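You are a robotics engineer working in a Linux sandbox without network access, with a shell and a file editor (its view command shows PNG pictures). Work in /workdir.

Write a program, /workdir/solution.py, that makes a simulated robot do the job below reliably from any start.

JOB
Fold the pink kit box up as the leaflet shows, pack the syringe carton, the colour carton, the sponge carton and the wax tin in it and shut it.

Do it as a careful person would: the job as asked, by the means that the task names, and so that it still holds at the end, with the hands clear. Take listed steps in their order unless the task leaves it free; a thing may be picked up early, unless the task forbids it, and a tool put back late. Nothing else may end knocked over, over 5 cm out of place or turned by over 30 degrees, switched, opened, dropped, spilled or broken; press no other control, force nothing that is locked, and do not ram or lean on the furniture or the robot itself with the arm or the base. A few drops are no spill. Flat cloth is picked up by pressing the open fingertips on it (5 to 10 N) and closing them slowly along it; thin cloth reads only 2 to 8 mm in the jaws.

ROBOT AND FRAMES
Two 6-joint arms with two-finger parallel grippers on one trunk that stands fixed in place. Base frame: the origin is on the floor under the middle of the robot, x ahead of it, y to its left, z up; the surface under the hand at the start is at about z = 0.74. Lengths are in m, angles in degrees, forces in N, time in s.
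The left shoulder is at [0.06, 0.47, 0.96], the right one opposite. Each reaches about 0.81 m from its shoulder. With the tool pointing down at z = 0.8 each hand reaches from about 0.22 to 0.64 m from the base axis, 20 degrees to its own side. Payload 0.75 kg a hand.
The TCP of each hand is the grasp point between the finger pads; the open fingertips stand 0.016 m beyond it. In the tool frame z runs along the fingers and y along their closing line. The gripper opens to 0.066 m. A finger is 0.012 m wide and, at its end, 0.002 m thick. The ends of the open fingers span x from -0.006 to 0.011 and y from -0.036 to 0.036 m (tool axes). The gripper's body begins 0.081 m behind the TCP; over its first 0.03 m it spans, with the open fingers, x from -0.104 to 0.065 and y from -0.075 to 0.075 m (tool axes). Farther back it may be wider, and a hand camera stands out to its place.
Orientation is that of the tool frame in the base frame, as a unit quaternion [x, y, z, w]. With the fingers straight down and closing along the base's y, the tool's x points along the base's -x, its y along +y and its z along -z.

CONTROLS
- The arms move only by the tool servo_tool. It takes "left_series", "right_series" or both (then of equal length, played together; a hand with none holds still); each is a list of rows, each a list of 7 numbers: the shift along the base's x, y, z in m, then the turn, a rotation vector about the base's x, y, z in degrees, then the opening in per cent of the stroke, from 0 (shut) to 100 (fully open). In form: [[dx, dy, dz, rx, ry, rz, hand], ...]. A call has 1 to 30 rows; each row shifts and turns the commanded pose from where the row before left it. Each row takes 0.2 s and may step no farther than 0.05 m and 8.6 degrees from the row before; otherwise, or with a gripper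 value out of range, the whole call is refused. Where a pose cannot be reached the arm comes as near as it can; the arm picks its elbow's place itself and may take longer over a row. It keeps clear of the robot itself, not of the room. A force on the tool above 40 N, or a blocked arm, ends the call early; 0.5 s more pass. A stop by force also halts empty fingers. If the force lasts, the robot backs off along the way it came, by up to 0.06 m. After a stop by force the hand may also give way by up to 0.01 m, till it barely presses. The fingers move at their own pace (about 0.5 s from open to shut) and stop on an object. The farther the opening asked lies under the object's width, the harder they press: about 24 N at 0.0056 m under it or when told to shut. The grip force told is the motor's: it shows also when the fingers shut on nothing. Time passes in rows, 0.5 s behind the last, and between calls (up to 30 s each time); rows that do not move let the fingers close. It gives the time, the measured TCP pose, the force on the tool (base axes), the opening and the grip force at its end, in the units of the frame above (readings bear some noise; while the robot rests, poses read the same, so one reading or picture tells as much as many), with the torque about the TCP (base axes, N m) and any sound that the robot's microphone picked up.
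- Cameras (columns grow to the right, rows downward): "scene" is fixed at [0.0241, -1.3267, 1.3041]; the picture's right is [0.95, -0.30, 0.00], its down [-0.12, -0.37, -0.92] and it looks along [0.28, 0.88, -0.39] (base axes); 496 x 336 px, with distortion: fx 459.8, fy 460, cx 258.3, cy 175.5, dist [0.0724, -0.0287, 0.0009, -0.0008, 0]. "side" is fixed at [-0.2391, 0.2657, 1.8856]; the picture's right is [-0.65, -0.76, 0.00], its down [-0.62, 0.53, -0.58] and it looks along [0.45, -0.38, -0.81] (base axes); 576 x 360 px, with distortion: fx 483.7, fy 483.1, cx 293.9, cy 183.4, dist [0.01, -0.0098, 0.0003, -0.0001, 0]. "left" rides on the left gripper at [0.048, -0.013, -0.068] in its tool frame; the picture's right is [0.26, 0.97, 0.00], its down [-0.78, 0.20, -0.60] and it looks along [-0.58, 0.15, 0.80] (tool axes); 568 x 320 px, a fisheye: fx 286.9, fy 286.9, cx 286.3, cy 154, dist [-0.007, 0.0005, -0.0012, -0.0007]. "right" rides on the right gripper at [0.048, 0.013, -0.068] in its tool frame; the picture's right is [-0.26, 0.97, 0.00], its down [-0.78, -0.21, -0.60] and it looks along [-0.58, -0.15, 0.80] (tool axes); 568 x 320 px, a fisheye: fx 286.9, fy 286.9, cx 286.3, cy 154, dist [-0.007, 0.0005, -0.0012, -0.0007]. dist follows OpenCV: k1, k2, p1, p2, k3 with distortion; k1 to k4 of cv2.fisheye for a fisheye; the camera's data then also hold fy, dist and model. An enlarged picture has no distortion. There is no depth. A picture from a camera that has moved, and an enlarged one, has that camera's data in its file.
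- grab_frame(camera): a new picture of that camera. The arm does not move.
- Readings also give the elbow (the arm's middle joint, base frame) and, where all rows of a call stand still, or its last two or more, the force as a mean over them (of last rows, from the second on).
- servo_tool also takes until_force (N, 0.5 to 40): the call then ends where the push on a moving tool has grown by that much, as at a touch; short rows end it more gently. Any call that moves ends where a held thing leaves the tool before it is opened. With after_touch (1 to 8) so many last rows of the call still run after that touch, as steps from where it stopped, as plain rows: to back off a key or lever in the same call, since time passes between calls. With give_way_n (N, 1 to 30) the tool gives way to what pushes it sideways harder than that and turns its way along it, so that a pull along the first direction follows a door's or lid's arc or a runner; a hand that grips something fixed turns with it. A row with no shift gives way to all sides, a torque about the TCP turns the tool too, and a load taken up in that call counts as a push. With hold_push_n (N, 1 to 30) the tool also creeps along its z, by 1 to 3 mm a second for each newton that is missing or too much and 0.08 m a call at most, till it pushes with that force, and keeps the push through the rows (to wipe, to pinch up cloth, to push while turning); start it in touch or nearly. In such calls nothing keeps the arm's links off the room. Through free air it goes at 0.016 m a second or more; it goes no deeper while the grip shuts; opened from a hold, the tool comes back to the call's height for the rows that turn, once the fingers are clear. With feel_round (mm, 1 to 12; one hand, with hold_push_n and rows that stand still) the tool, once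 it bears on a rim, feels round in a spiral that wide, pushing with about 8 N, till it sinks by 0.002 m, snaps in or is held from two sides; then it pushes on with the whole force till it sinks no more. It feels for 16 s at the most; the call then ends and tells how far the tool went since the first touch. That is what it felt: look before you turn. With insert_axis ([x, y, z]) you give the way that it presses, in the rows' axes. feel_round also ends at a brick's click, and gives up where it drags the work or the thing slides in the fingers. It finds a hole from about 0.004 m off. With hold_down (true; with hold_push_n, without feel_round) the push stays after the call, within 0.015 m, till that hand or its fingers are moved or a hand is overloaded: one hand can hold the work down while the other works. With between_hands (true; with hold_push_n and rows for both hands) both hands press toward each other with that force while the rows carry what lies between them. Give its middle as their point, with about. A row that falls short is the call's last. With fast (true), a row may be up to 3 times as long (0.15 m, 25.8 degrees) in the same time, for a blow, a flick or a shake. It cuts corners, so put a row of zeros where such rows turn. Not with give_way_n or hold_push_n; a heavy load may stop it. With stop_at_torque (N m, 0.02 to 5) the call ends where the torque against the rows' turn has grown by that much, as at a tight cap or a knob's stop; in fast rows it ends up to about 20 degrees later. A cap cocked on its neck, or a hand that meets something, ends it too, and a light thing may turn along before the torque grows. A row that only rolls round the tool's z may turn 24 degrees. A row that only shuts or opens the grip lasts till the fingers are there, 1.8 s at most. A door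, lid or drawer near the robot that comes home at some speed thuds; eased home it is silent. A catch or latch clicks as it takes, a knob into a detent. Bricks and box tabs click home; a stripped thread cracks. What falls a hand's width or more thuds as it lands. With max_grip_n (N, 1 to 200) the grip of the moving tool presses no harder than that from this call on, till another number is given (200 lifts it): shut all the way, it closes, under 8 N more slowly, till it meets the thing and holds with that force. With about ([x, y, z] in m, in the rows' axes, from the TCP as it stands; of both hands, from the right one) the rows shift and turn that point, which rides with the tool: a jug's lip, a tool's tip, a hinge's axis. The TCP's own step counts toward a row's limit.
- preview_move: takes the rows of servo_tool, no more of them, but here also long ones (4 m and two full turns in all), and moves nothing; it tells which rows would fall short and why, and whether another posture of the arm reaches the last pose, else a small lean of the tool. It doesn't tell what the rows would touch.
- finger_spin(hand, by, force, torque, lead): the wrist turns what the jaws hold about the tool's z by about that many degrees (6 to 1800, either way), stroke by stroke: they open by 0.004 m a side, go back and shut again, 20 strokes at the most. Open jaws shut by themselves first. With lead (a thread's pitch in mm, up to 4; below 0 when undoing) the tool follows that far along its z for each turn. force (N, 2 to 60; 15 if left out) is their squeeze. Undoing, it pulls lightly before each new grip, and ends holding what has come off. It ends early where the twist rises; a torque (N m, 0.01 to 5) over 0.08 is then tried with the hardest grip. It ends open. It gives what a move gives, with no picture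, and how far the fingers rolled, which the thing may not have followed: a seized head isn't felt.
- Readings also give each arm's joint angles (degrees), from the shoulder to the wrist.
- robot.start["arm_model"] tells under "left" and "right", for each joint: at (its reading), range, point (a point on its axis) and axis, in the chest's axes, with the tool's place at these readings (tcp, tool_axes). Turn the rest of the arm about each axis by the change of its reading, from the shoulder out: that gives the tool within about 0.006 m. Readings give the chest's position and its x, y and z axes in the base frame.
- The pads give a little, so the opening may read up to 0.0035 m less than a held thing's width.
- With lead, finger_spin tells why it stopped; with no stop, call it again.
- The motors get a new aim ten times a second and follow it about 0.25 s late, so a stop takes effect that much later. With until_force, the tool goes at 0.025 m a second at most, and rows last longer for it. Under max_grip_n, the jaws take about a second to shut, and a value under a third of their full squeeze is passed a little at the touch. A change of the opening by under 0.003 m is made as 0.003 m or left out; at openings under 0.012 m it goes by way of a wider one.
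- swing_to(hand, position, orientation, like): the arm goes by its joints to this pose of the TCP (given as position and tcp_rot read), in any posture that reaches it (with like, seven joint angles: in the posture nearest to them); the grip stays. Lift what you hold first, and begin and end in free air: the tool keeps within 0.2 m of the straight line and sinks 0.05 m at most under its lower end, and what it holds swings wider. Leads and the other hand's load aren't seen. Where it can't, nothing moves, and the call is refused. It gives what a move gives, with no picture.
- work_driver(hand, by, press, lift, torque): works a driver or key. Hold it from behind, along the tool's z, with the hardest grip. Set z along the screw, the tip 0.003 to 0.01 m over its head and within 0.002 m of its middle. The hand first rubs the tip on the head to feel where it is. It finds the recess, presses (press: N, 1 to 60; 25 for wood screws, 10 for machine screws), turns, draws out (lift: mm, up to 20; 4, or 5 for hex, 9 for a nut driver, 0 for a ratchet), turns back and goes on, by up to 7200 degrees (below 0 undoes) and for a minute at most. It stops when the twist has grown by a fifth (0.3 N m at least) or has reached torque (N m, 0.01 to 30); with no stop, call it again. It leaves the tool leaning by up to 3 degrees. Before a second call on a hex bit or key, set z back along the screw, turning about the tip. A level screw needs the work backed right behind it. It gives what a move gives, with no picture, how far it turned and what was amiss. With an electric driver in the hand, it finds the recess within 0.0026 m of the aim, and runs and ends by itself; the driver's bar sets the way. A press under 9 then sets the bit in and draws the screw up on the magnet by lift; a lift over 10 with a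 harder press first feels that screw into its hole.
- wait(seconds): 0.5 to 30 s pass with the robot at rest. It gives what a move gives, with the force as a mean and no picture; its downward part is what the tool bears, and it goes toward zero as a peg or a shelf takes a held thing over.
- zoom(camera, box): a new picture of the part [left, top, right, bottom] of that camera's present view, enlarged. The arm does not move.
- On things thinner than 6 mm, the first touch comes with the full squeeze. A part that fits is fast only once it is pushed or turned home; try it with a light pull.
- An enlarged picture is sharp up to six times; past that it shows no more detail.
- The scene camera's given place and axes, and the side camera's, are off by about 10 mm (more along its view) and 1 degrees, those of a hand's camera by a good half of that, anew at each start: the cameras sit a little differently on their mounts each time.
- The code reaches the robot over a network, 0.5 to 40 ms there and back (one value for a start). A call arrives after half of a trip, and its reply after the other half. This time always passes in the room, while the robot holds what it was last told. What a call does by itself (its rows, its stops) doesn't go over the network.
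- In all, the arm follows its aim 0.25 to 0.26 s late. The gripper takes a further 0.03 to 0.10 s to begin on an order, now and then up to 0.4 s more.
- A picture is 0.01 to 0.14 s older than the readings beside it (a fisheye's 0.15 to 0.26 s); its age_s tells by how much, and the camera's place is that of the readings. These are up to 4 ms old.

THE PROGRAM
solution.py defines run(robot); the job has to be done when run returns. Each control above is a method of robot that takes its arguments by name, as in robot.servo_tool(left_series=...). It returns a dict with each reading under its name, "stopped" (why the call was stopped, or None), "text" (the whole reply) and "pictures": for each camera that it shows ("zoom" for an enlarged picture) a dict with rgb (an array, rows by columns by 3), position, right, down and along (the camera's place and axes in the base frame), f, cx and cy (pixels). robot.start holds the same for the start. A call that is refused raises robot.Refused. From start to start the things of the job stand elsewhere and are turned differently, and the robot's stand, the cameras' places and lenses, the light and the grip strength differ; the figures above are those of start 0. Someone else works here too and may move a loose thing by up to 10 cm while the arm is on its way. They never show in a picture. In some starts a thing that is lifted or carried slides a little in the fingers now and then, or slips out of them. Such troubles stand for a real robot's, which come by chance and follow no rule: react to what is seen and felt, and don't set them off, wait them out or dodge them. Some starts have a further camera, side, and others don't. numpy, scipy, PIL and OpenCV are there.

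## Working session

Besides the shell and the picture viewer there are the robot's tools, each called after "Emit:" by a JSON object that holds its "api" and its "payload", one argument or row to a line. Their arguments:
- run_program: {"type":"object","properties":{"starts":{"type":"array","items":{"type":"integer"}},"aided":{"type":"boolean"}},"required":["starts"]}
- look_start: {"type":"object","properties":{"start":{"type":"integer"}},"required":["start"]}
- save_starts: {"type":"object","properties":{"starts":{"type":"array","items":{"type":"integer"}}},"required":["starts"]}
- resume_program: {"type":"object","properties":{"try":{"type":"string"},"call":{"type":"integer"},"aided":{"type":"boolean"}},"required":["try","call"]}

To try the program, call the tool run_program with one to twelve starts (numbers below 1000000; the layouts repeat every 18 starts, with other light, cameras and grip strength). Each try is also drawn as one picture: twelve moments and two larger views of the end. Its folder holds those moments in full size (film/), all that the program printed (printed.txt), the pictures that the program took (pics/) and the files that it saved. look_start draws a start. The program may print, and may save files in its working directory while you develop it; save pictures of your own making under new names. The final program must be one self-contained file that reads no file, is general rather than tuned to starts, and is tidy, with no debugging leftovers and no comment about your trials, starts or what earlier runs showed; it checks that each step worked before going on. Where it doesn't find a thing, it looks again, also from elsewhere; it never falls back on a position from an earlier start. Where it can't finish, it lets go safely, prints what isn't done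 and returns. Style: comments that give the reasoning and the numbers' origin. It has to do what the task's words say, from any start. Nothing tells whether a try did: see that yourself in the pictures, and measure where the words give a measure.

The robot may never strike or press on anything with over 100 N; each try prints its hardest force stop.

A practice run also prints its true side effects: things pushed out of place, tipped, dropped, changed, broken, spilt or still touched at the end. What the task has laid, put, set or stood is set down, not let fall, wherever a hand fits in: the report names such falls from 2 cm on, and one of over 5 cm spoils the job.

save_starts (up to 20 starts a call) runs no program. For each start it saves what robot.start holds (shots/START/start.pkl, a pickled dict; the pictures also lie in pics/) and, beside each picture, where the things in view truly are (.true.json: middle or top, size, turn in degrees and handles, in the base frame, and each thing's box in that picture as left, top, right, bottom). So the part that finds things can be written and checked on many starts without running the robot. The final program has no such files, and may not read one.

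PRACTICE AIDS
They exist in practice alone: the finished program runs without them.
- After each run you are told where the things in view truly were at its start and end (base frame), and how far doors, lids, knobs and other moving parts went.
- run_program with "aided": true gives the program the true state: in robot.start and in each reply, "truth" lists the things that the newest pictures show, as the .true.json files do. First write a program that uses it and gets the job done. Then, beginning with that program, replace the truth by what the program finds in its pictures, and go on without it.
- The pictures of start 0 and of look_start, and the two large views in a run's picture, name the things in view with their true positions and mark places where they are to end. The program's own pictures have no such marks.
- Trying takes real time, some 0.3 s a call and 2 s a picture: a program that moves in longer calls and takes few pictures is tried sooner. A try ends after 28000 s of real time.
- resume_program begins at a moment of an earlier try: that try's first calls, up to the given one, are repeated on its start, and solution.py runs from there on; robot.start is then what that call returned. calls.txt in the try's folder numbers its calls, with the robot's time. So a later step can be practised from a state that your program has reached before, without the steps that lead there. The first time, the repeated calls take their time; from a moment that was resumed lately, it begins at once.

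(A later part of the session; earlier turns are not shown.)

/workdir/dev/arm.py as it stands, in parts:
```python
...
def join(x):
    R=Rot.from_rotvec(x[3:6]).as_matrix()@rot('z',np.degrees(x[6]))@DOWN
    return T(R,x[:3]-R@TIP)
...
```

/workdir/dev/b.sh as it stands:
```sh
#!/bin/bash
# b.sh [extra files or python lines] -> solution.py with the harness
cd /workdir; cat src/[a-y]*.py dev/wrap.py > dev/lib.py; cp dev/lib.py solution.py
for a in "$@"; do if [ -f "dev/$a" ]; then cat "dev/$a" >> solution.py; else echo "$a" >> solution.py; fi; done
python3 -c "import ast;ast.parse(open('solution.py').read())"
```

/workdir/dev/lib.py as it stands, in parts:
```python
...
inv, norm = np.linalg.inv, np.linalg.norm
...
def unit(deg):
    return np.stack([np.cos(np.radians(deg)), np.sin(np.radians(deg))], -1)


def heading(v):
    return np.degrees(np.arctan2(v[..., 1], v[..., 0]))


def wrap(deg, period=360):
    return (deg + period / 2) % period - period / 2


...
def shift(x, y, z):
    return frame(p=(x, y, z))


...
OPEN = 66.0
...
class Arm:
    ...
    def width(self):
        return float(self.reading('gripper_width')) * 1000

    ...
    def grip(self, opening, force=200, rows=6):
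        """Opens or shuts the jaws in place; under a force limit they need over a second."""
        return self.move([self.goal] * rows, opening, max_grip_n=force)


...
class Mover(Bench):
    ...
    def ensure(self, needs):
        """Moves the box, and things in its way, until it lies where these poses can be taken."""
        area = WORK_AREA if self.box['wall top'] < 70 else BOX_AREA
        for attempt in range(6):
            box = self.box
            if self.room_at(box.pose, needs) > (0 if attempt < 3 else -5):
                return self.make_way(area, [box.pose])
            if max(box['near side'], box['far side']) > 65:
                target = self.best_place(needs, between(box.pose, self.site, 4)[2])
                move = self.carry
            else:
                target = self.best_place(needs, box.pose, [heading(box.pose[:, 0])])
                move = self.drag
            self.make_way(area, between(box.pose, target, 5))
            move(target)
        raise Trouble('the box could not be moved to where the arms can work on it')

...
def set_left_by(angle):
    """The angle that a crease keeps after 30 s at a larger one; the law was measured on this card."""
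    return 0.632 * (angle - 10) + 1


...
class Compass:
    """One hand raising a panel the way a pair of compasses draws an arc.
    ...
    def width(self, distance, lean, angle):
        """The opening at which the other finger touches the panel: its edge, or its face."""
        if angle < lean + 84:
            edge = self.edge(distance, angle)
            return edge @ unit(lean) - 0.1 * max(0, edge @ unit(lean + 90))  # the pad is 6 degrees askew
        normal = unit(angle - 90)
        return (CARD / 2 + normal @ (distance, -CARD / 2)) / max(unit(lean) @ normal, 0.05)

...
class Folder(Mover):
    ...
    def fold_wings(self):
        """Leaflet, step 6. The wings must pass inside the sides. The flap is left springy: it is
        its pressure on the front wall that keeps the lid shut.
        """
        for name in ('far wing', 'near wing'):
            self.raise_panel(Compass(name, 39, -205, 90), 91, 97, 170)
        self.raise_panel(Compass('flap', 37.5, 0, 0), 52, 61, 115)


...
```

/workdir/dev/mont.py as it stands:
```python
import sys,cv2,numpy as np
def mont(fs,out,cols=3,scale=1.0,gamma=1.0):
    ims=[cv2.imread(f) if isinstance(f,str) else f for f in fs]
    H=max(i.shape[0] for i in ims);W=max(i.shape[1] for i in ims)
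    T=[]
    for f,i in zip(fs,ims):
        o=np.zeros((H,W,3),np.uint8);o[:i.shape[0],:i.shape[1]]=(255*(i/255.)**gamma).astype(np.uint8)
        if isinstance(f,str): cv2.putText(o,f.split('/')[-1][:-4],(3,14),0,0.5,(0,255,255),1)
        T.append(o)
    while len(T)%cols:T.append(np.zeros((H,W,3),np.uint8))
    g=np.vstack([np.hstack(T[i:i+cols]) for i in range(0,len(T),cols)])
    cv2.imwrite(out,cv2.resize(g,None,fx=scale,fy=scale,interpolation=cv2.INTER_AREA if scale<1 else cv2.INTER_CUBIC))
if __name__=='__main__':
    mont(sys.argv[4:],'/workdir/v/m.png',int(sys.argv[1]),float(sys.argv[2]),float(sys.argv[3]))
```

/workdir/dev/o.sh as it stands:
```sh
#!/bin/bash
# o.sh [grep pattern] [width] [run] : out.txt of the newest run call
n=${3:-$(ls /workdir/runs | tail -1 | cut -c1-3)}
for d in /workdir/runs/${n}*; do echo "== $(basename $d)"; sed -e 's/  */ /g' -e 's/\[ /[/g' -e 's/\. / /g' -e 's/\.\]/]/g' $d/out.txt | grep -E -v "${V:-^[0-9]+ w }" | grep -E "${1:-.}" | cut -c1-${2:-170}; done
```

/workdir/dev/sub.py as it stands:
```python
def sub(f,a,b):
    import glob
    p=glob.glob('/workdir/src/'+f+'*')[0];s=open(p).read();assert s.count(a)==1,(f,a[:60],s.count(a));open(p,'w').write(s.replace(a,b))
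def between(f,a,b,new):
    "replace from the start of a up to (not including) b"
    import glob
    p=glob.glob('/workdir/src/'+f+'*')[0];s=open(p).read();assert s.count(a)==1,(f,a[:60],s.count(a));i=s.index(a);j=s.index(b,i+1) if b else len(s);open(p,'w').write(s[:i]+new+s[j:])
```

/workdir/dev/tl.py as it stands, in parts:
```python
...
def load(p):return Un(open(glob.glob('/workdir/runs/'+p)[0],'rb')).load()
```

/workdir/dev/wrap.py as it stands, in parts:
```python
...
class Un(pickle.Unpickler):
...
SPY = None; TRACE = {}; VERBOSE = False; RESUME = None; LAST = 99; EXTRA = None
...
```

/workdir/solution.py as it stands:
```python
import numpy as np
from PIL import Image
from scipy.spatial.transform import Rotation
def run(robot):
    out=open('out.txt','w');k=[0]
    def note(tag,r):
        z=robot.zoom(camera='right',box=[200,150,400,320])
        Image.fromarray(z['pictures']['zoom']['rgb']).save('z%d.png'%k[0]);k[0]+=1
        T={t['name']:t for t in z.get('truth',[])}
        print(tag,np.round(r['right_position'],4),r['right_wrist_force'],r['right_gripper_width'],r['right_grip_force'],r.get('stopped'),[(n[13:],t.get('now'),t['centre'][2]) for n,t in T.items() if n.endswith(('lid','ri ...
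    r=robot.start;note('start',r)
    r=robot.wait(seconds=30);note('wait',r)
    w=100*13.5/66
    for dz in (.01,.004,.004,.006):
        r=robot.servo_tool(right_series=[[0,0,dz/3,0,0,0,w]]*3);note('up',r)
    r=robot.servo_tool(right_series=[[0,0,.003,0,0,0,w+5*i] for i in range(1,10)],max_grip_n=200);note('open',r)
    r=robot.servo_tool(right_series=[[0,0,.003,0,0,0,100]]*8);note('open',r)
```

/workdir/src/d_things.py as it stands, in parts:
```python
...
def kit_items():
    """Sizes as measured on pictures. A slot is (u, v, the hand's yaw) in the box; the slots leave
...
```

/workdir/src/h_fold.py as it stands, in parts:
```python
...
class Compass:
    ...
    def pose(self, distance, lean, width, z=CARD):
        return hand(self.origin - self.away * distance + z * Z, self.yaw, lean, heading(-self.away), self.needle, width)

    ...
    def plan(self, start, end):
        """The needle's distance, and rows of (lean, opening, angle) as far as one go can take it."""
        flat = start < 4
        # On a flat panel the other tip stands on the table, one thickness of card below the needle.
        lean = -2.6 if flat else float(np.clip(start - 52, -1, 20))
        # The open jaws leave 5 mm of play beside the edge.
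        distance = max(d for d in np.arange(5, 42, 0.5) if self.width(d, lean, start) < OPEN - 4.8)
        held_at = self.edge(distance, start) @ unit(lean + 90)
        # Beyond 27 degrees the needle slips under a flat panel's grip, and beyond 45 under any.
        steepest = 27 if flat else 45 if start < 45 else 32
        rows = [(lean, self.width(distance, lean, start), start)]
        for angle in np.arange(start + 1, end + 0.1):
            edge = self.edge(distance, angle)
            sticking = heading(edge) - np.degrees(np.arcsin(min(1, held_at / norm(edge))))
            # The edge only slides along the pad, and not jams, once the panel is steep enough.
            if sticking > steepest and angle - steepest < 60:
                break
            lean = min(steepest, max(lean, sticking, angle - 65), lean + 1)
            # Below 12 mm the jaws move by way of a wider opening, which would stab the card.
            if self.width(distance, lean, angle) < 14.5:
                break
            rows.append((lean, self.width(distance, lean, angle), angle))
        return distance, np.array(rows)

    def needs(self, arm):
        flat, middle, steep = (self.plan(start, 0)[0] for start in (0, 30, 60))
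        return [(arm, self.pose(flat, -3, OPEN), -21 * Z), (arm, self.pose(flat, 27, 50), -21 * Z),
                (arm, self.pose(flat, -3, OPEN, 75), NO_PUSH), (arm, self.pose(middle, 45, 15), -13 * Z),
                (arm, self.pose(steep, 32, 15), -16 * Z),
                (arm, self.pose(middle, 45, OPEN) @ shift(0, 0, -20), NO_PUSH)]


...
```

View /workdir/v/m.png

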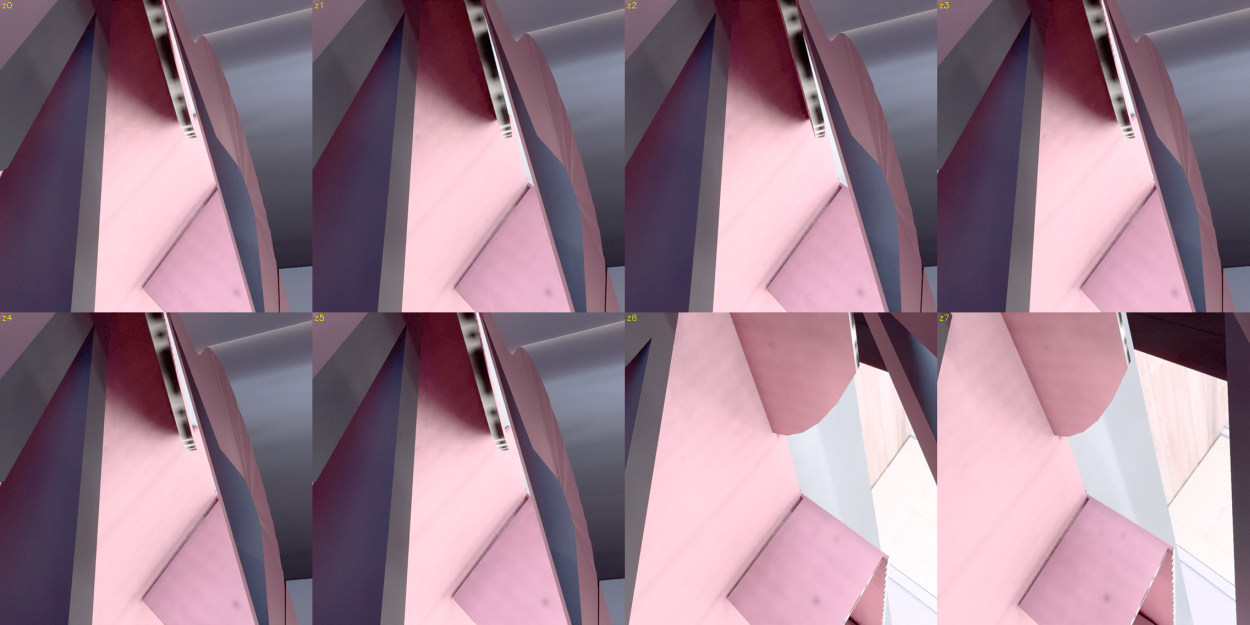

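```bash
cd /workdir/dev; cat tl.py; cat wrap.py; cat > /tmp/t.py <<'E'
from tl import *
import numpy as np
def plan(self,start,end,steepest,slide):
    flat=start<4
    lean = -2.6 if flat else float(np.clip(start - 52, -1, 20))
    distance = max(d for d in np.arange(5, 42, 0.5) if self.width(d, lean, start) < OPEN - 4.8)
    held_at = self.edge(distance, start) @ unit(lean + 90)
    rows = [(lean, self.width(distance, lean, start), start)]
    for angle in np.arange(start + 1, end + 0.1):
        edge = self.edge(distance, angle)
        sticking = heading(edge) - np.degrees(np.arcsin(min(1, held_at / norm(edge))))
        if sticking > steepest and (angle - steepest < 60 or not slide):
            break
        lean = min(steepest, max(lean, sticking, angle - 65), lean + 1)
        if self.width(distance, lean, angle) < 14.5:
            break
        rows.append((lean, self.width(distance, lean, angle), angle))
    return distance, np.array(rows)
for nm,L in (('near side',46.7),('near wing',39),('flap',37.5)):
    c=Compass(nm,L,0,90)
    print(nm)
    for s in (0,6,12,18,23,28,33,38,43,48,55,65,80):
        o=[]
        for st,sl in ((27,0),(32,1),(36,1),(45,0),(45,1)):
            d,r=plan(c,s,165,st,sl)
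            o.append('%4.0f w%2.0f l%2.0f s%3.0f'%(r[-1,2],r[-1,1],r[-1,0],set_left_by(r[-1,2])))
        print('%3d d%4.1f |'%(s,d),' |'.join(o))
E
PYTHONPATH=. python3 /tmp/t.py
```

```text
from lib import *
from mont import mont
import glob
def load(p):return Un(open(glob.glob('/workdir/runs/'+p)[0],'rb')).load()
# ---- development harness (not part of the final program)
import pickle, sys, time, traceback, io
TRUE = {n: ('pink kit box ' + n.replace('far', 'left').replace('near', 'right').replace('wing', 'lid wing').replace('flap', 'lid flap')) for n in NAMES}
class Spy:
    def __init__(s, robot):
        s.robot = robot; s.start = robot.start; s.Refused = robot.Refused; s.n = 0; s.truth = {}; s.fresh = {}
        s.out = open('out.txt', 'w'); s.data = open('data.pkl', 'wb'); s.note(robot.start)
    def note(s, r):
        if r.get('pictures') and 'truth' in r:
            s.fresh = {t['name']: t for t in r['truth']}; s.truth.update(s.fresh)
    def p(s, *a): print(s.n, *a, file=s.out, flush=True)
    def __getattr__(s, name):
        def f(**kw):
            r = getattr(s.robot, name)(**kw); s.n += 1; s.note(r)
            extra = [k[:40] + ':' + str(v)[:150] for k, v in r.items() if not k.startswith(('left_', 'right_', 'chest', 'text', 'truth', 'pictures', 'stopped', 'time_s', 'taken')) and 'joints allow' not in k and 'stops so far' not in k and 'ush' not in k]
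            if name != 'preview_move' and (r.get('stopped') or extra): s.p('  !', name, (r.get('stopped') or '')[:110], *extra)
            return r
        return f
class Pk(pickle.Pickler):
    def persistent_id(s, o):
        if isinstance(o, type) and o.__module__ == View.__module__ and o.__name__ in globals(): return o.__name__
        if isinstance(o, Spy): return 'SPY'
class Un(pickle.Unpickler):
    def persistent_load(s, n): return globals().get(n)
def _vget(s): return {k: v for k, v in s.__dict__.items() if k not in ('smooth', 'pink', 'blind')}
def _vset(s, d):
    s.__dict__.update(d); s.smooth = cv2.GaussianBlur(s.rgb.astype(np.float32), (0, 0), 0.8); s.pink = s.smooth[..., 0] - s.smooth[..., 1]
View.__getstate__ = _vget; View.__setstate__ = _vset
Rig.__getstate__ = lambda s: {**s.__dict__, 'readings': {k: v for k, v in s.readings.items() if k not in ('pictures', 'truth')}}
def record(kind, *o): Pk(SPY.data).dump((kind, SPY.n, *o)); SPY.data.flush()
def records(path):
    f = open(path, 'rb')
    while f.peek(1): yield Un(f).load()
def P(*a): SPY and SPY.p(*a)
def r1(x): return np.round(x, 1)
def true_pose(truth):
    b = truth.get('pink kit box')
    return None if b is None else planar(b['centre'][0] * 1000, b['centre'][1] * 1000, b['yaw'] - 180)
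def xyy(M): return r1([M[0, 3], M[1, 3], heading(M[:, 0])])
def short(n): return ''.join(w[0] for w in n.split()) if ' ' in n else n
def draw(view, pose, angles):
    im = view.rgb[..., ::-1].copy(); C = inv(view.pose) @ pose
    _, Q, _, _ = pink_edges(angles, inv(C)[:3, 3]); px = view.project(apply(C, Q))
    for a in px[~view.hidden(px)]: cv2.circle(im, (int(round(a[0])), int(round(a[1]))), 0, (0, 255, 0), -1)
    return im
_update = Box.update
def update(s, view):
    before = (s.pose.copy(), s.angles.copy(), s.doubt.copy()); ok = _update(s, view); T = SPY.fresh
    record('update', view, before, T)
    bad = []
    for i, n in enumerate(NAMES):
        t = T.get(TRUE[n], {}).get('now')
        if i and (before[2][i] > 4 or (t is not None and abs(t - s.angles[i]) > 2.5)): bad.append('%s=%.0f(%s)%s' % (short(n), s.angles[i], '-' if t is None else '%.0f' % t, '?%.0f' % s.doubt[i] if s.doubt[i] > 3 else ''))
    B = true_pose(T); e = None if B is None else xyy(inv(B) @ s.pose)
    if bad or not ok or VERBOSE or (e is not None and abs(e).max() > 3): P('   see', view.arm.side[0], 'ok' if ok else 'FAIL', '%d/%.2f' % (s.fit.found.sum(), s.fit.share), np.round(xyy(s.pose)).astype(int), 'err', e, *bad)
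    return ok
Box.update = update
def logged(cls, name, fmt):
    old = getattr(cls, name)
    def f(s, *a, **k):
        r = old(s, *a, **k)
        try: t = fmt(s, r, *a, **k)
        except Exception as e: t = 'logerr %r' % e
        if t: P(name, t)
        return r
    f.__name__ = name; setattr(cls, name, f)
def ri(x): return np.round(x).astype(int)
def _item_err(it):
    t = SPY.fresh.get(it.name)
    return '?' if t is None else r1([it.pose[0, 3] - t['centre'][0] * 1000, it.pose[1, 3] - t['centre'][1] * 1000, 0 if it.round else wrap(heading(it.pose[:, 0]) - t['yaw'], 180)])
logged(Mover, 'pick', lambda s, r, arm, it, g, w, *a: '%s %s %s at %s err %s lean %.0f w %.1f G %.1f' % (it.name[:3], arm.side[0], r, ri(xyy(it.pose)), _item_err(it), np.degrees(np.arccos(-g[2, 2])), arm.width, arm.reading('grip_force')))
logged(Mover, 'bring', lambda s, r, arm, it, *a: '%s %s' % (r, ri(xyy(it.pose))))
logged(Mover, 'best_place', lambda s, r, needs, *a: '%s room %.0f' % (ri(xyy(r)), s.room_at(r, needs)))
logged(Mover, 'carry', lambda s, r, t: ri(xyy(s.box.pose)).tolist())
logged(Mover, 'drag', lambda s, r, t: ri(xyy(s.box.pose)).tolist())
logged(Folder, 'draw_arc', lambda s, r, arm, c, end, *a: '%s %.0f to %s' % (short(c.name), s.box[c.name], r and round(r)))
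logged(Folder, 'sweep_ear', lambda s, r, arm, n, end: '%s to %.0f' % (short(n), end))
logged(Bench, 'survey', lambda s, r: 'box %s err %s leaflet %s n=%d' % (ri(xyy(s.box.pose)), xyy(inv(true_pose(SPY.truth)) @ s.box.pose) if SPY.truth else '', ri(xyy(s.rig.leaflet.pose)), len(s.calibration.sightings)))
_sight = Bench.sight
def sight(s, item, views, worst):
    if len(views) == 1: record('sight', views[0], item.name, s.box.pose, s.box.angles.copy(), SPY.fresh)
    return _sight(s, item, views, worst)
Bench.sight = sight
_work = Mover.work
def work(s, arm, *a, **k):
    r = _work(s, arm, *a, **k); R = s.box.pose[:3, :3]
    line = '  w %s tip %s miss %s F %s w %.1f G %.0f' % (arm.side[0], ri(apply(inv(s.box.pose) @ arm.pose, TIP + Y * arm.finger * arm.width / 2)), ri(arm.miss @ R), ri(arm.reading('wrist_force') @ R), arm.width, arm.reading('grip_force'))
    name = sys._getframe(1).f_code.co_name
    P(line, name if name not in TRACE else trace(*TRACE[name]))
    return r
Mover.work = work
def trace(*names):
    SPY.truth = {}
    for c in ('side', 'scene', 'left'):
        if c in SPY.start['pictures'] or RESUME:
            try: SPY.grab_frame(camera=c)
            except Exception: pass
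        if all(TRUE[n] in SPY.truth for n in names): break
    return ' '.join('%s=%s' % (short(n), round(SPY.truth[TRUE[n]]['now']) if TRUE[n] in SPY.truth else '-') for n in names)
SPY = None; TRACE = {}; VERBOSE = False; RESUME = None; LAST = 99; EXTRA = None
def run(robot):
    global SPY
    np.set_printoptions(suppress=True); SPY = Spy(robot); first = 0
    if RESUME:
        job, SPY.n, SPY.truth, first = Un(open(RESUME, 'rb')).load()
    else: job = Job(SPY)
    try:
        for k, step in enumerate(job.steps()):
            if k < first or k > LAST: continue
            if k > first or not RESUME:
                if k: Pk(open('s%d.pkl' % k, 'wb')).dump((job, SPY.n, SPY.truth, k))
            P('STEP', k, step.__name__, 't=%.0f' % job.rig.readings['time_s'], 'cpu=%.0f' % time.process_time())
            job.attempt(step) if hasattr(job, 'attempt') else step()
        Pk(open('s%d.pkl' % (min(k, LAST) + 1), 'wb')).dump((job, SPY.n, SPY.truth, min(k, LAST) + 1)); P('END t=%.0f' % job.rig.readings['time_s'], 'cpu=%.0f' % time.process_time())
        if EXTRA: EXTRA(job)
    except Exception:
        P('EXC', traceback.format_exc()[-700:]); Pk(open('sx.pkl', 'wb')).dump((job, SPY.n, SPY.truth, k))Traceback (most recent call last):
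  File "/tmp/t.py", line 1, in <module>
    from tl import *
  File "/workdir/dev/tl.py", line 1, in <module>
    from lib import *
  File "/workdir/dev/lib.py", line 14, in <module>
    import cv2
ModuleNotFoundError: No module named 'cv2'
```

```bash
cd /workdir/dev; cat > /tmp/e.py <<'E'
from sub import *
between('h_',"        # Beyond 27 degrees the needle","            lean = min(steepest","""        # Beyond 27 degrees the needle slips under a flat panel's grip. The edge may slide along the
        # pad only from a steep start: that drags at the needle, which then pierces if it leans more.
        may_slide = start >= 44
        steepest = 27 if flat else 32 if may_slide else 38
        rows = [(lean, self.width(distance, lean, start), start)]
        for angle in np.arange(start + 1, end + 0.1):
            edge = self.edge(distance, angle)
            sticking = heading(edge) - np.degrees(np.arcsin(min(1, held_at / norm(edge))))
            if sticking > steepest and not may_slide:
                break
""")
sub('h_',"""< 14.5:
                break""","""< (14.5 if may_slide else 36):
                break""")
sub('h_',"(arm, self.pose(middle, 45, 15), -13 * Z)","(arm, self.pose(middle, 38, 45), -13 * Z)")
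sub('h_',"self.pose(middle, 45, OPEN) @ shift(0, 0, -20)","self.pose(middle, 38, OPEN) @ shift(0, 0, -20)")
E
cat sub.py; PYTHONPATH=.:$PYTHONPATH python3 /tmp/e.py; sed -n '/def plan/,/return distance/p' ../src/h_fold.py
python3 - <<'E'
s=open('/workdir/dev/wrap.py').read()
s=s.replace("job, SPY.n, SPY.truth, first = Un(open(RESUME, 'rb')).load()\n","job, SPY.n, SPY.truth, first = Un(open(RESUME, 'rb')).load()\n        old = {it.name: it for it in job.items}; job.items = kit_items()\n        for it in job.items: it.pose = old[it.name].pose; it.packed = getattr(old[it.name], 'packed', False)\n        if PRE: PRE(job)\n")
s=s.replace("SPY = None; TRACE","SPY = None; PRE = None; TRACE")
open('/workdir/dev/wrap.py','w').write(s)
E
cat ../src/d_things.py | sed -n 1,95p; ./b.sh 'LAST=6' "RESUME='/workdir/runs/066_start4/s6.pkl'"
```

```text
def sub(f,a,b):
    import glob
    p=glob.glob('/workdir/src/'+f+'*')[0];s=open(p).read();assert s.count(a)==1,(f,a[:60],s.count(a));open(p,'w').write(s.replace(a,b))
def between(f,a,b,new):
    "replace from the start of a up to (not including) b"
    import glob
    p=glob.glob('/workdir/src/'+f+'*')[0];s=open(p).read();assert s.count(a)==1,(f,a[:60],s.count(a));i=s.index(a);j=s.index(b,i+1) if b else len(s);open(p,'w').write(s[:i]+new+s[j:])
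    def plan(self, start, end):
        """The needle's distance, and rows of (lean, opening, angle) as far as one go can take it."""
        flat = start < 4
        # On a flat panel the other tip stands on the table, one thickness of card below the needle.
        lean = -2.6 if flat else float(np.clip(start - 52, -1, 20))
        # The open jaws leave 5 mm of play beside the edge.
        distance = max(d for d in np.arange(5, 42, 0.5) if self.width(d, lean, start) < OPEN - 4.8)
        held_at = self.edge(distance, start) @ unit(lean + 90)
        # Beyond 27 degrees the needle slips under a flat panel's grip. The edge may slide along the
        # pad only from a steep start: that drags at the needle, which then pierces if it leans more.
        may_slide = start >= 44
        steepest = 27 if flat else 32 if may_slide else 38
        rows = [(lean, self.width(distance, lean, start), start)]
        for angle in np.arange(start + 1, end + 0.1):
            edge = self.edge(distance, angle)
            sticking = heading(edge) - np.degrees(np.arcsin(min(1, held_at / norm(edge))))
            if sticking > steepest and not may_slide:
                break
            lean = min(steepest, max(lean, sticking, angle - 65), lean + 1)
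            # Below 12 mm the jaws move by way of a wider opening, which would stab the card.
            if self.width(distance, lean, angle) < (14.5 if may_slide else 36):
                break
            rows.append((lean, self.width(distance, lean, angle), angle))
        return distance, np.array(rows)
# ------------------------------------------------------------------- the other things on the table

class Item:
    """One of the four things to pack, told from the others by its colour and its size."""

    def __init__(self, name, size, hue, saturation, slot, grips):
        self.name, self.size, self.hue, self.saturation = name, np.array(size, float), hue, saturation
        self.slot, self.grips = slot, grips
        self.round = size[0] == size[1]
        self.pose = None  # of the middle of its underside, x along its length
        self.packed = False
        corners = self.outline()
        self.rim = corners if self.round else np.concatenate(np.linspace(corners, np.roll(corners, 1, 0), 5)[1:])

    def outline(self, size=None):
        """Its corners on the table, in its own frame."""
        a, b, _ = (self.size if size is None else size) / 2
        if self.round:
            return np.c_[a * unit(np.arange(0, 360, 15)), np.zeros(24)]
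        return np.array([(a, b, 0), (-a, b, 0), (-a, -b, 0), (a, -b, 0)])

    def sightings(self, view, box, floor=0.0):
        """(misfit in mm, pose) for each patch of its colour, were it the item lying at a height."""
        hue, saturation, value = cv2.split(cv2.cvtColor(view.smooth * view.arm.balance / 255, cv2.COLOR_RGB2HSV))
        mask = np.uint8((abs(wrap(hue - self.hue[0])) < self.hue[1]) & (saturation > self.saturation[0])
                        & (value > 0.14) & ~view.blind)
        _, specks, sizes, _ = cv2.connectedComponentsWithStats(mask)
        rows, columns = np.nonzero(mask & (sizes[specks, cv2.CC_STAT_AREA] > 12))
        eye, rays = view.pose[:3, 3], view.rays(np.c_[columns, rows])
        ground = eye + rays * (floor - eye[2]) / np.minimum(rays[:, 2:], -0.01)
        on_card = np.isfinite(first_hit(panel_frames(box.angles), *(apply(inv(box.pose), P) for P in (eye, ground))))
        keep = (rays[:, 2] < -0.35) & (saturation[rows, columns] > np.take(self.saturation, on_card))
        rows, columns, ground = rows[keep], columns[keep], ground[keep, :2]
        # A white label covers most of the top, so coloured parts within 44 mm are joined up.
        cells = tuple(np.clip((ground - eye[:2]) / 4 + 300, 0, 599).astype(int).T)
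        plan = np.zeros((600, 600), np.uint8)
        plan[cells] = 1
        patches = cv2.connectedComponents(cv2.dilate(plan, np.ones((11, 11))))[1][cells]
        beside_robot = cv2.dilate(np.uint8(view.blind), np.ones((5, 5)))[rows, columns] > 0
        ways, found = unit(np.arange(0, 360, 10)), []
        for k in np.flatnonzero(np.bincount(patches) > 60):
            # The patch's shadow on the table, lit from the lens, must reach as far in each
            # direction as that of the item's bottom and top, unless the fingers cut it off there.
            shadow = ground[patches == k] @ ways.T
            extent, whole = shadow.max(0), ~beside_robot[patches == k][shadow.argmax(0)]
            grow = (eye[2] - floor) / (eye[2] - floor - self.size[2])

            def misfit(x):
                bottom = apply(planar(*x[:3]), self.outline())[:, :2]
                both = np.r_[bottom, eye[:2] + (bottom - eye[:2]) * grow]
                over = extent - (both @ ways.T).max(0) - x[3]
                return np.r_[np.where(whole | (over > 0), over, 0), 3 * x[3]]

            middle = shadow.mean(0)[[0, 9]]
            start = min(([*middle, yaw, 0] for yaw in range(0, 180, 15)), key=lambda x: misfit(x).std())
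            best = least_squares(misfit, start, max_nfev=20)
            cut = 1 - whole.mean()
            found.append((np.sqrt((best.fun ** 2).mean()) + 8 * cut, shift(0, 0, floor) @ planar(*best.x[:3])))
        return found


def kit_items():
    """Sizes as measured on pictures. A slot is (u, v, the hand's yaw) in the box; the slots leave
    6 mm or more round each thing, and room for the fingers in this order. Grips are the headings of
    the closing line in the thing's own frame that fit the jaws, the one used for packing first.
    """
    return [Item('syringe carton', (125, 30, 19), (217, 12), (0.36, 0.36), (0, -49, 0), (90,)),
            Item('colour carton', (72, 42, 19), (354, 10), (0.45, 0.68), (0, 20, -90), (90,)),
            Item('sponge carton', (56, 40, 19), (45, 12), (0.28, 0.35), (50, 10, 0), (0, 90)),
            Item('wax tin', (48, 48, 19), (163, 17), (0.22, 0.22), (-51, 12, 0), (90, 0, 45, 135))]


def white_balance(views, box):
    """Gains that take a camera's colour cast away: the card is then (1, 0.70, 0.80) in hue."""
    card = [np.array([[1, 0.7, 0.8]])]
    for view in views:
        colours, hidden = view.colours_at(apply(box.pose, grid(np.arange(-80, 81, 8), np.arange(-250, 151, 8), [CARD])[:, :, 0]))
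        card.append(colours[~hidden] / (colours[~hidden, :1] + 1))
    return np.float32(card[0][0] / np.median(np.concatenate(card), 0))


class Leaflet:
    """The leaning sheet behind the blank, found by triangulating its print."""

    SIZE = (420, 306)  # width, and height along the sheet, measured on pictures

    def __init__(self, views):
        P = self._raised_points(views)
        rng, best = np.random.default_rng(0), np.zeros(len(P), bool)
        for _ in range(400 if len(P) > 3 else 0):
            a, b, c = P[rng.choice(len(P), 3, replace=False)]
            n = np.cross(b - a, c - a)
            n *= -np.sign(n[0]) / (norm(n) + 1e-9)
            on = abs((P - a) @ n) < 3
            if n[0] < -0.5 and 0.1 < n[2] < 0.8 and on.sum() > best.sum():
```

Emit:
{"api": "resume_program", "payload": {
  "try": "066_start4",
  "call": 518,
  "aided": true
}}

```text
start 4: the program ran to its end; ended at 1833 s after 205 calls; force stops 0; side effects: none; picture: runs/068_start4/film.png
truly, at the start (base frame, m): pink kit box middle [0.4, -0.085, 0.741], turned 175.0 degrees; syringe carton middle [0.437, 0.173, 0.749], turned -162.0 degrees; pink kit box inside top [0.4, -0.087, 0.743], turned 175.0 degrees; colour carton middle [0.324, 0.275, 0.749], turned -94.0 degrees; sponge carton middle [0.541, 0.097, 0.749], turned -90.0 degrees; wax tin middle [0.625, 0.196, 0.749], turned 97.0 degrees; pink kit box right side middle [0.285, -0.075, 0.741], turned to 0.0 degrees (shut 90.0, open 0.0); pink kit box right back ear middle [0.277, -0.174, 0.741], turned to 0.0 degrees (shut 90.0, open 0.0); pink kit box back wall middle [0.391, -0.185, 0.741], turned to -0.0 degrees (shut 90.0, open 0.0); pink kit box front wall middle [0.409, 0.014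, 0.741], turned to -0.0 degrees (shut 90.0, open 0.0); pink kit box right front ear middle [0.295, 0.027, 0.741], turned to -0.0 degrees (shut 90.0, open 0.0); pink kit box wall top middle [0.412, 0.041, 0.741], turned to -0.0 degrees (shut 90.0, open 0.0); pink kit box left side middle [0.515, -0.096, 0.741], turned to 0.0 degrees (shut 90.0, open 0.0); pink kit box inner wall middle [0.414, 0.068, 0.741], turned to 0.0 degrees (shut 90.0, open 0.0); pink kit box right lid wing middle [0.278, -0.274, 0.741], turned to 0.0 degrees (shut 90.0, open 0.0); pink kit box lid middle [0.383, -0.28, 0.741], turned to 0.0 degrees (shut 90.0, open 0.0)
truly, at the end (base frame, m): pink kit box middle [0.392, 0.006, 0.742], turned -174.0 degrees; syringe carton middle [0.439, 0.28, 0.749], turned 1.0 degrees; pink kit box inside top [0.392, 0.005, 0.743], turned -174.0 degrees; colour carton middle [0.324, 0.275, 0.749], turned -94.0 degrees; sponge carton middle [0.561, 0.255, 0.749], turned -120.0 degrees; wax tin middle [0.578, 0.14, 0.749], turned 51.0 degrees; pink kit box lid flap middle [0.423, -0.269, 0.758], turned to 58.8 degrees (shut 90.0, open 0.0); pink kit box right lid wing middle [0.329, -0.2, 0.759], turned to 95.1 degrees (shut 90.0, open 0.0); pink kit box lid middle [0.414, -0.188, 0.741], turned to 0.0 degrees (shut 90.0, open 0.0); pink kit box left lid wing middle [0.498, -0.181, 0.759], turned to 97.8 degrees (shut 90.0, open 0.0); pink kit box right back ear middle [0.336, -0.073, 0.765], turned to 91.7 degrees (shut 90.0, open 0.0); pink kit box back wall middle [0.403, -0.093, 0.742], turned to -0.0 degrees (shut 90.0, open 0.0); pink kit box left back ear middle [0.464, -0.059, 0.764], turned to 91.2 degrees (shut 90.0, open 0.0); pink kit box right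 side middle [0.301, -0.004, 0.765], turned to 90.4 degrees (shut 90.0, open 0.0); pink kit box left side middle [0.482, 0.017, 0.765], turned to 91.0 degrees (shut 90.0, open 0.0); pink kit box wall top middle [0.384, 0.079, 0.789], turned to 87.5 degrees (shut 90.0, open 0.0)
truly, parts that move: pink kit box right side turns from 90 (shut) to 0 (open) degrees: 0 at the start, 0 to 91 on the way, 90.4 at the end; pink kit box right back ear turns from 90 (shut) to 0 (open) degrees: 0 at the start, 0 to 92.2 on the way, 91.7 at the end; pink kit box back wall turns from 90 (shut) to 0 (open) degrees: -0 at the start, -0.6 to 0.5 on the way, -0 at the end; pink kit box front wall turns from 90 (shut) to 0 (open) degrees: -0 at the start, -0 to 90.7 on the way, 89.4 at the end; pink kit box right front ear turns from 90 (shut) to 0 (open) degrees: -0 at the start, -0 to 90.1 on the way, 89.6 at the end; pink kit box wall top turns from 90 (shut) to 0 (open) degrees: -0 at the start, -0 to 89.1 on the way, 87.5 at the end; pink kit box left side turns from 90 (shut) to 0 (open) degrees: 0 at the start, 0 to 91.1 on the way, 91 at the end; pink kit box inner wall turns from 90 (shut) to 0 (open) degrees: 0 at the start, 0 to 139.3 on the way, 91.6 at the end
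```

```bash
cd /workdir/dev; ./o.sh
```

```text
== 068_start4
518 STEP 6 fold_wings t=1262 cpu=0
521 see r ok 80/0.75 [396 -19 2] err [-2.7 -2.8 -0.4] fs=87(91) ns=86(91)
534 draw_arc fw -0 to 45
536 see r ok 223/0.90 [393 -18 1] err [-3.3 -2.4 0 ] fs=88(91) fw=19(18)?11 ns=86(91)
538 see r ok 216/0.87 [393 -17 1] err [-3.2 -2.1 0.2] fs=88(91) ffe=86(-)?14 fw=19(18)?10 ns=86(91)
541 see r ok 231/0.87 [394 -18 1] err [-2.5 -2.5 -0.1] fs=88(91) ffe=86(90)?14 fw=19(18)?8
543 see r ok 181/0.87 [394 -17 1] err [-2.5 -2.3 -0.2] ffe=86(-)?14 fw=18(18)?7 ns=88(91)
545 see r ok 88/0.77 [394 -18 1] err [-2.5 -2.5 -0 ] ffe=86(-)?14 fw=18(18)?7 ns=88(91)
559 draw_arc fw 18 to 83
561 see r ok 222/0.91 [386 -15 -1] err [-2.1 -3 0.2] ffe=86(-)?14 fw=44(44)?10 ns=88(91)
563 see r ok 218/0.87 [385 -16 0] err [-3.3 -3.6 1 ] ffe=82(-)?13 fw=45(44)?4 ns=88(91)
565 see r ok 121/0.80 [386 -15 -1] err [-1.8 -3.3 0.4] ffe=82(90)?13 fw=45(44)?3 ns=88(91)
578 draw_arc fw 45 to 161
580 see r ok 162/0.89 [377 -7 -7] err [-2.2 -3.4 0.2] ffe=78(-)?10 fw=85(85) ns=88(91)
582 see r ok 128/0.83 [377 -6 -7] err [-2.4 -2.2 0.4] ffe=78(90)?10 ns=88(91)
596 draw_arc fw 84 to 162
598 see r ok 147/0.88 [376 -6 -8] err [-1.6 -3.7 -0.6] ffe=77(-)?9 fw=97(98) ns=88(91)
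598 best_place [380 -30 0] room 18
601 see l ok 71/0.72 [380 -3 -8] err [1.7 0.4 -0.8] ffe=77(90)?9 ns=88(91) nfe=87(90)
613 see l ok 177/0.84 [379 -35 0] err [-3.8 -2.2 -0.1] ffe=80(90)?5 ns=87(90) nfe=87(90)
613 carry [379, -35, 0]
616 see r ok 95/0.80 [381 -33 0] err [-1.9 -0.4 -0.2] ffe=80(-)?5 ns=87(90) nfe=87(90)
630 draw_arc nw 1 to 46
632 see r ok 406/0.91 [383 -34 1] err [-2.4 -1.8 -0.3] ffe=80(-)?5 nfe=87(90) nw=23(23)?4
634 see r ok 145/0.83 [383 -34 1] err [-1.7 -2.5 -0.2] ffe=80(-)?5 nfe=87(90)
646 draw_arc nw 24 to 92
648 see r ok 384/0.90 [390 -30 3] err [-2.9 -1.5 0 ] ffe=80(-)?5 nfe=87(90) nw=52(51)
650 see r ok 147/0.84 [390 -31 3] err [-2.6 -2.4 0.3] fs=91(91)?6 ffe=80(-)?5 fbe=92(92)?11 nfe=87(90)
662 draw_arc nw 52 to 162
664 see r ok 463/0.93 [394 -27 6] err [-2 -2.2 -0.1] fs=91(-)?6 ffe=80(-)?5 fbe=92(92)?11 nfe=87(90) nw=94(95)
666 see r ok 74/0.79 [394 -28 6] err [-2.5 -2.6 -0 ] fs=91(91)?6 ffe=80(-)?5 fbe=92(92)?11
679 draw_arc flap 0 to 47
681 see r ok 103/0.84 [395 -32 6] err [-1.7 -3.4 -0.2] flap=20(16)?10 fs=91(91)?6 ffe=80(-)?5 fbe=92(92)?11
683 see r ok 333/0.85 [394 -31 6] err [-2 -2.5 -0.2] flap=18(16)?8 fs=91(91) ffe=80(-)?5 fbe=93(92)?6
686 see r ok 126/0.86 [393 -31 6] err [-3.4 -2.6 -0.1] flap=18(16)?7 ffe=80(-)?5 fbe=93(92)?6
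688 see r ok 249/0.88 [394 -31 6] err [-2.2 -2.7 -0.1] flap=17(16)?6 ffe=80(-)?5 fbe=93(92)?8
690 see r ok 73/0.78 [394 -31 6] err [-2.2 -2.8 -0.3] flap=17(16)?5 ffe=80(-)?5 fbe=93(92)?8
702 draw_arc flap 17 to 84
704 see r ok 95/0.83 [393 -20 6] err [-2 -3.5 -0.1] flap=38(31)?9 ffe=80(-)?5 fbe=93(91)?8
706 see r ok 370/0.84 [394 -18 6] err [-1.3 -2.3 -0.2] flap=32(31)?3 ffe=80(-)?5 fbe=94(91)?4
708 see r ok 77/0.79 [392 -19 6] err [-2.8 -2.6 -0.1] ffe=80(-)?5 fbe=94(91)?4
721 draw_arc flap 32 to 105
723 see r ok 90/0.81 [391 3 6] err [-1.6 -2.6 0.2] flap=59(59)?3 ffe=80(-)?5 fbe=94(91)?4
723 END t=1833 cpu=15
```

```bash
cd /workdir/dev; tail -2 ../runs/068_start4/calls.txt | cut -c1-150; ./b.sh 'LAST=7' "RESUME='/workdir/runs/068_start4/s7.pkl'"
```

```text
722 1832.9 s servo_tool
723 1833.0 s grab_frame
```

Emit:
{"api": "resume_program", "payload": {
  "try": "068_start4",
  "call": 723,
  "aided": true
}}

```text
start 4: the program ran to its end; ended at 2080 s after 138 calls; force stops 0; side effects: none; picture: runs/069_start4/film.png
truly, at the start (base frame, m): pink kit box middle [0.4, -0.085, 0.741], turned 175.0 degrees; syringe carton middle [0.437, 0.173, 0.749], turned -162.0 degrees; pink kit box inside top [0.4, -0.087, 0.743], turned 175.0 degrees; colour carton middle [0.324, 0.275, 0.749], turned -94.0 degrees; sponge carton middle [0.541, 0.097, 0.749], turned -90.0 degrees; wax tin middle [0.625, 0.196, 0.749], turned 97.0 degrees; pink kit box right side middle [0.285, -0.075, 0.741], turned to 0.0 degrees (shut 90.0, open 0.0); pink kit box right back ear middle [0.277, -0.174, 0.741], turned to 0.0 degrees (shut 90.0, open 0.0); pink kit box back wall middle [0.391, -0.185, 0.741], turned to -0.0 degrees (shut 90.0, open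 0.0); pink kit box front wall middle [0.409, 0.014, 0.741], turned to -0.0 degrees (shut 90.0, open 0.0); pink kit box right front ear middle [0.295, 0.027, 0.741], turned to -0.0 degrees (shut 90.0, open 0.0); pink kit box wall top middle [0.412, 0.041, 0.741], turned to -0.0 degrees (shut 90.0, open 0.0); pink kit box left side middle [0.515, -0.096, 0.741], turned to 0.0 degrees (shut 90.0, open 0.0); pink kit box inner wall middle [0.414, 0.068, 0.741], turned to 0.0 degrees (shut 90.0, open 0.0); pink kit box right lid wing middle [0.278, -0.274, 0.741], turned to 0.0 degrees (shut 90.0, open 0.0); pink kit box lid middle [0.383, -0.28, 0.741], turned to 0.0 degrees (shut 90.0, open 0.0)
truly, at the end (base frame, m): pink kit box middle [0.352, 0.032, 0.741], turned -180.0 degrees; syringe carton middle [0.353, -0.015, 0.752], turned 0.0 degrees; pink kit box inside top [0.352, 0.03, 0.743], turned -180.0 degrees; colour carton middle [0.351, 0.053, 0.752], turned 90.0 degrees; sponge carton middle [0.403, 0.043, 0.752], turned -90.0 degrees; wax tin middle [0.3, 0.049, 0.752], turned 82.0 degrees; pink kit box right side middle [0.26, 0.031, 0.765], turned to 90.4 degrees (shut 90.0, open 0.0); pink kit box wall top middle [0.351, 0.106, 0.789], turned to 87.5 degrees (shut 90.0, open 0.0); pink kit box right back ear middle [0.287, -0.041, 0.765], turned to 91.7 degrees (shut 90.0, open 0.0); pink kit box inner wall middle [0.351, 0.102, 0.766], turned to 91.6 degrees (shut 90.0, open 0.0); pink kit box front wall middle [0.351, 0.109, 0.765], turned to 89.4 degrees (shut 90.0, open 0.0); pink kit box left front ear middle [0.413, 0.106, 0.764], turned to 89.6 degrees (shut 90.0, open 0.0); pink kit box back wall middle [0.352, -0.068, 0.741], turned to 0.0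 degrees (shut 90.0, open 0.0); pink kit box left back ear middle [0.417, -0.04, 0.764], turned to 91.2 degrees (shut 90.0, open 0.0); pink kit box left side middle [0.443, 0.033, 0.765], turned to 91.0 degrees (shut 90.0, open 0.0); pink kit box right lid wing middle [0.268, -0.167, 0.759], turned to 95.1 degrees (shut 90.0, open 0.0)
truly, parts that move: pink kit box right side turns from 90 (shut) to 0 (open) degrees: 0 at the start, 0 to 91 on the way, 90.4 at the end; pink kit box right back ear turns from 90 (shut) to 0 (open) degrees: 0 at the start, 0 to 92.2 on the way, 91.7 at the end; pink kit box back wall turns from 90 (shut) to 0 (open) degrees: -0 at the start, -0.7 to 0.5 on the way, 0 at the end; pink kit box front wall turns from 90 (shut) to 0 (open) degrees: -0 at the start, -0 to 89.4 on the way, 89.4 at the end; pink kit box right front ear turns from 90 (shut) to 0 (open) degrees: -0 at the start, -0 to 89.6 on the way, 89.6 at the end; pink kit box wall top turns from 90 (shut) to 0 (open) degrees: -0 at the start, -0 to 87.8 on the way, 87.5 at the end; pink kit box left side turns from 90 (shut) to 0 (open) degrees: 0 at the start, 0 to 91.1 on the way, 91 at the end; pink kit box inner wall turns from 90 (shut) to 0 (open) degrees: 0 at the start, 0 to 91.6 on the way, 91.6 at the end
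```

```bash
cd /workdir/dev; ./o.sh
```

```text
== 069_start4
723 STEP 7 pack t=1833 cpu=1
723 best_place [350 30 0] room 18
726 see l ok 57/0.66 [391 6 6] err [-1.1 0.3 -0.4] ffe=80(90)?5 fbe=94(91)?4 nfe=86(90)
736 see l ok 230/0.87 [349 28 0] err [-3.3 -3.9 0.2] ffe=80(90)?4 fbe=94(91)?5 nfe=86(90)
736 carry [349, 28, 0]
738 see l ok 184/0.84 [348 29 0] err [-4.3 -3.1 0.1] ffe=81(90) fbe=93(91)?4
746 pick syr l True at [437 275 2] err [-1.7 -5.4 1.3] lean 0 w 29.2 G 6.7
755 bring True [348 -20 0]
786 see l ok 174/0.82 [348 30 0] err [-3.7 -1.9 0.1] fw=92(89) fbe=93(91)?4
796 pick col l True at [324 270 86] err [0.2 -5.2 0.1] lean 0 w 41.1 G 7.0
810 bring True [348 50 -90]
814 see l ok 227/0.90 [349 30 0] err [-3.2 -2.5 0.3] fw=92(89) fbe=93(91)?4
823 pick spo l True at [560 250 60] err [-0.7 -5.1 0.1] lean 0 w 54.8 G 6.5
834 bring True [399 40 90]
838 see l ok 226/0.74 [349 34 0] err [-3 2.1 0.1] fw=94(89) fbe=93(91)?6
847 pick wax l True at [577 135 59] err [-1.2 -5.1 0 ] lean 10 w 47.0 G 6.1
859 bring True [298 46 90]
861 END t=2080 cpu=8
```

```bash
cd /workdir/dev; ./b.sh "RESUME='/workdir/runs/069_start4/s8.pkl'" "TRACE={k:('back wall','lid','flap') for k in ('lift_by_flap','raise_back','tuck_flap')}"
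```

```text
(no output)
```

Emit:
{"api": "resume_program", "payload": {
  "try": "069_start4",
  "call": 861,
  "aided": true
}}

```text
start 4: the program ran to its end; ended at 2167 s after 66 calls; force stops 0; side effects: kit box lid is still touched; kit box flap is still touched; picture: runs/070_start4/film.png
truly, at the start (base frame, m): pink kit box middle [0.4, -0.085, 0.741], turned 175.0 degrees; syringe carton middle [0.437, 0.173, 0.749], turned -162.0 degrees; pink kit box inside top [0.4, -0.087, 0.743], turned 175.0 degrees; colour carton middle [0.324, 0.275, 0.749], turned -94.0 degrees; sponge carton middle [0.541, 0.097, 0.749], turned -90.0 degrees; wax tin middle [0.625, 0.196, 0.749], turned 97.0 degrees; pink kit box right side middle [0.285, -0.075, 0.741], turned to 0.0 degrees (shut 90.0, open 0.0); pink kit box right back ear middle [0.277, -0.174, 0.741], turned to 0.0 degrees (shut 90.0, open 0.0); pink kit box back wall middle [0.391, -0.185, 0.741], turned to -0.0 degrees (shut 90.0, open 0.0); pink kit box front wall middle [0.409, 0.014, 0.741], turned to -0.0 degrees (shut 90.0, open 0.0); pink kit box right front ear middle [0.295, 0.027, 0.741], turned to -0.0 degrees (shut 90.0, open 0.0); pink kit box wall top middle [0.412, 0.041, 0.741], turned to -0.0 degrees (shut 90.0, open 0.0); pink kit box left side middle [0.515, -0.096, 0.741], turned to 0.0 degrees (shut 90.0, open 0.0); pink kit box inner wall middle [0.414, 0.068, 0.741], turned to 0.0 degrees (shut 90.0, open 0.0); pink kit box right lid wing middle [0.278, -0.274, 0.741], turned to 0.0 degrees (shut 90.0, open 0.0); pink kit box lid middle [0.383, -0.28, 0.741], turned to 0.0 degrees (shut 90.0, open 0.0)
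truly, at the end (base frame, m): pink kit box middle [0.359, 0.249, 0.742], turned -180.0 degrees; syringe carton middle [0.361, 0.202, 0.753], turned 1.0 degrees; pink kit box inside top [0.359, 0.247, 0.743], turned -180.0 degrees; colour carton middle [0.359, 0.257, 0.753], turned 90.0 degrees; sponge carton middle [0.414, 0.248, 0.753], turned -91.0 degrees; wax tin middle [0.308, 0.254, 0.753], turned 90.0 degrees; pink kit box lid flap middle [0.36, 0.012, 0.836], turned to 102.9 degrees (shut 90.0, open 0.0); pink kit box lid middle [0.36, 0.065, 0.792], turned to -0.4 degrees (shut 90.0, open 0.0); pink kit box right lid wing middle [0.275, 0.069, 0.809], turned to 95.0 degrees (shut 90.0, open 0.0); pink kit box left lid wing middle [0.445, 0.07, 0.809], turned to 97.8 degrees (shut 90.0, open 0.0); pink kit box back wall middle [0.36, 0.151, 0.752], turned to 25.0 degrees (shut 90.0, open 0.0); pink kit box right back ear middle [0.295, 0.175, 0.765], turned to 88.8 degrees (shut 90.0, open 0.0); pink kit box left back ear middle [0.424, 0.175, 0.765], turned to 88.1 degrees (shut 90.0, open 0.0); pink kit box right side middle [0.268, 0.249, 0.765], turned to 90.2 degrees (shut 90.0, open 0.0); pink kit box left side middle [0.451, 0.249, 0.766], turned to 90.9 degrees (shut 90.0, open 0.0); pink kit box wall top middle [0.359, 0.323, 0.789], turned to 87.8 degrees (shut 90.0, open 0.0)
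truly, parts that move: pink kit box right side turns from 90 (shut) to 0 (open) degrees: 0 at the start, 0 to 90.4 on the way, 90.2 at the end; pink kit box right back ear turns from 90 (shut) to 0 (open) degrees: 0 at the start, 0 to 94.6 on the way, 88.8 at the end; pink kit box back wall turns from 90 (shut) to 0 (open) degrees: -0 at the start, -0.7 to 75.9 on the way, 25 at the end; pink kit box front wall turns from 90 (shut) to 0 (open) degrees: -0 at the start, -0 to 90.6 on the way, 89.4 at the end; pink kit box right front ear turns from 90 (shut) to 0 (open) degrees: -0 at the start, -0 to 90.1 on the way, 89.6 at the end; pink kit box wall top turns from 90 (shut) to 0 (open) degrees: -0 at the start, -0 to 87.8 on the way, 87.8 at the end; pink kit box left side turns from 90 (shut) to 0 (open) degrees: 0 at the start, 0 to 91 on the way, 90.9 at the end; pink kit box inner wall turns from 90 (shut) to 0 (open) degrees: 0 at the start, 0 to 91.8 on the way, 91.4 at the end
```

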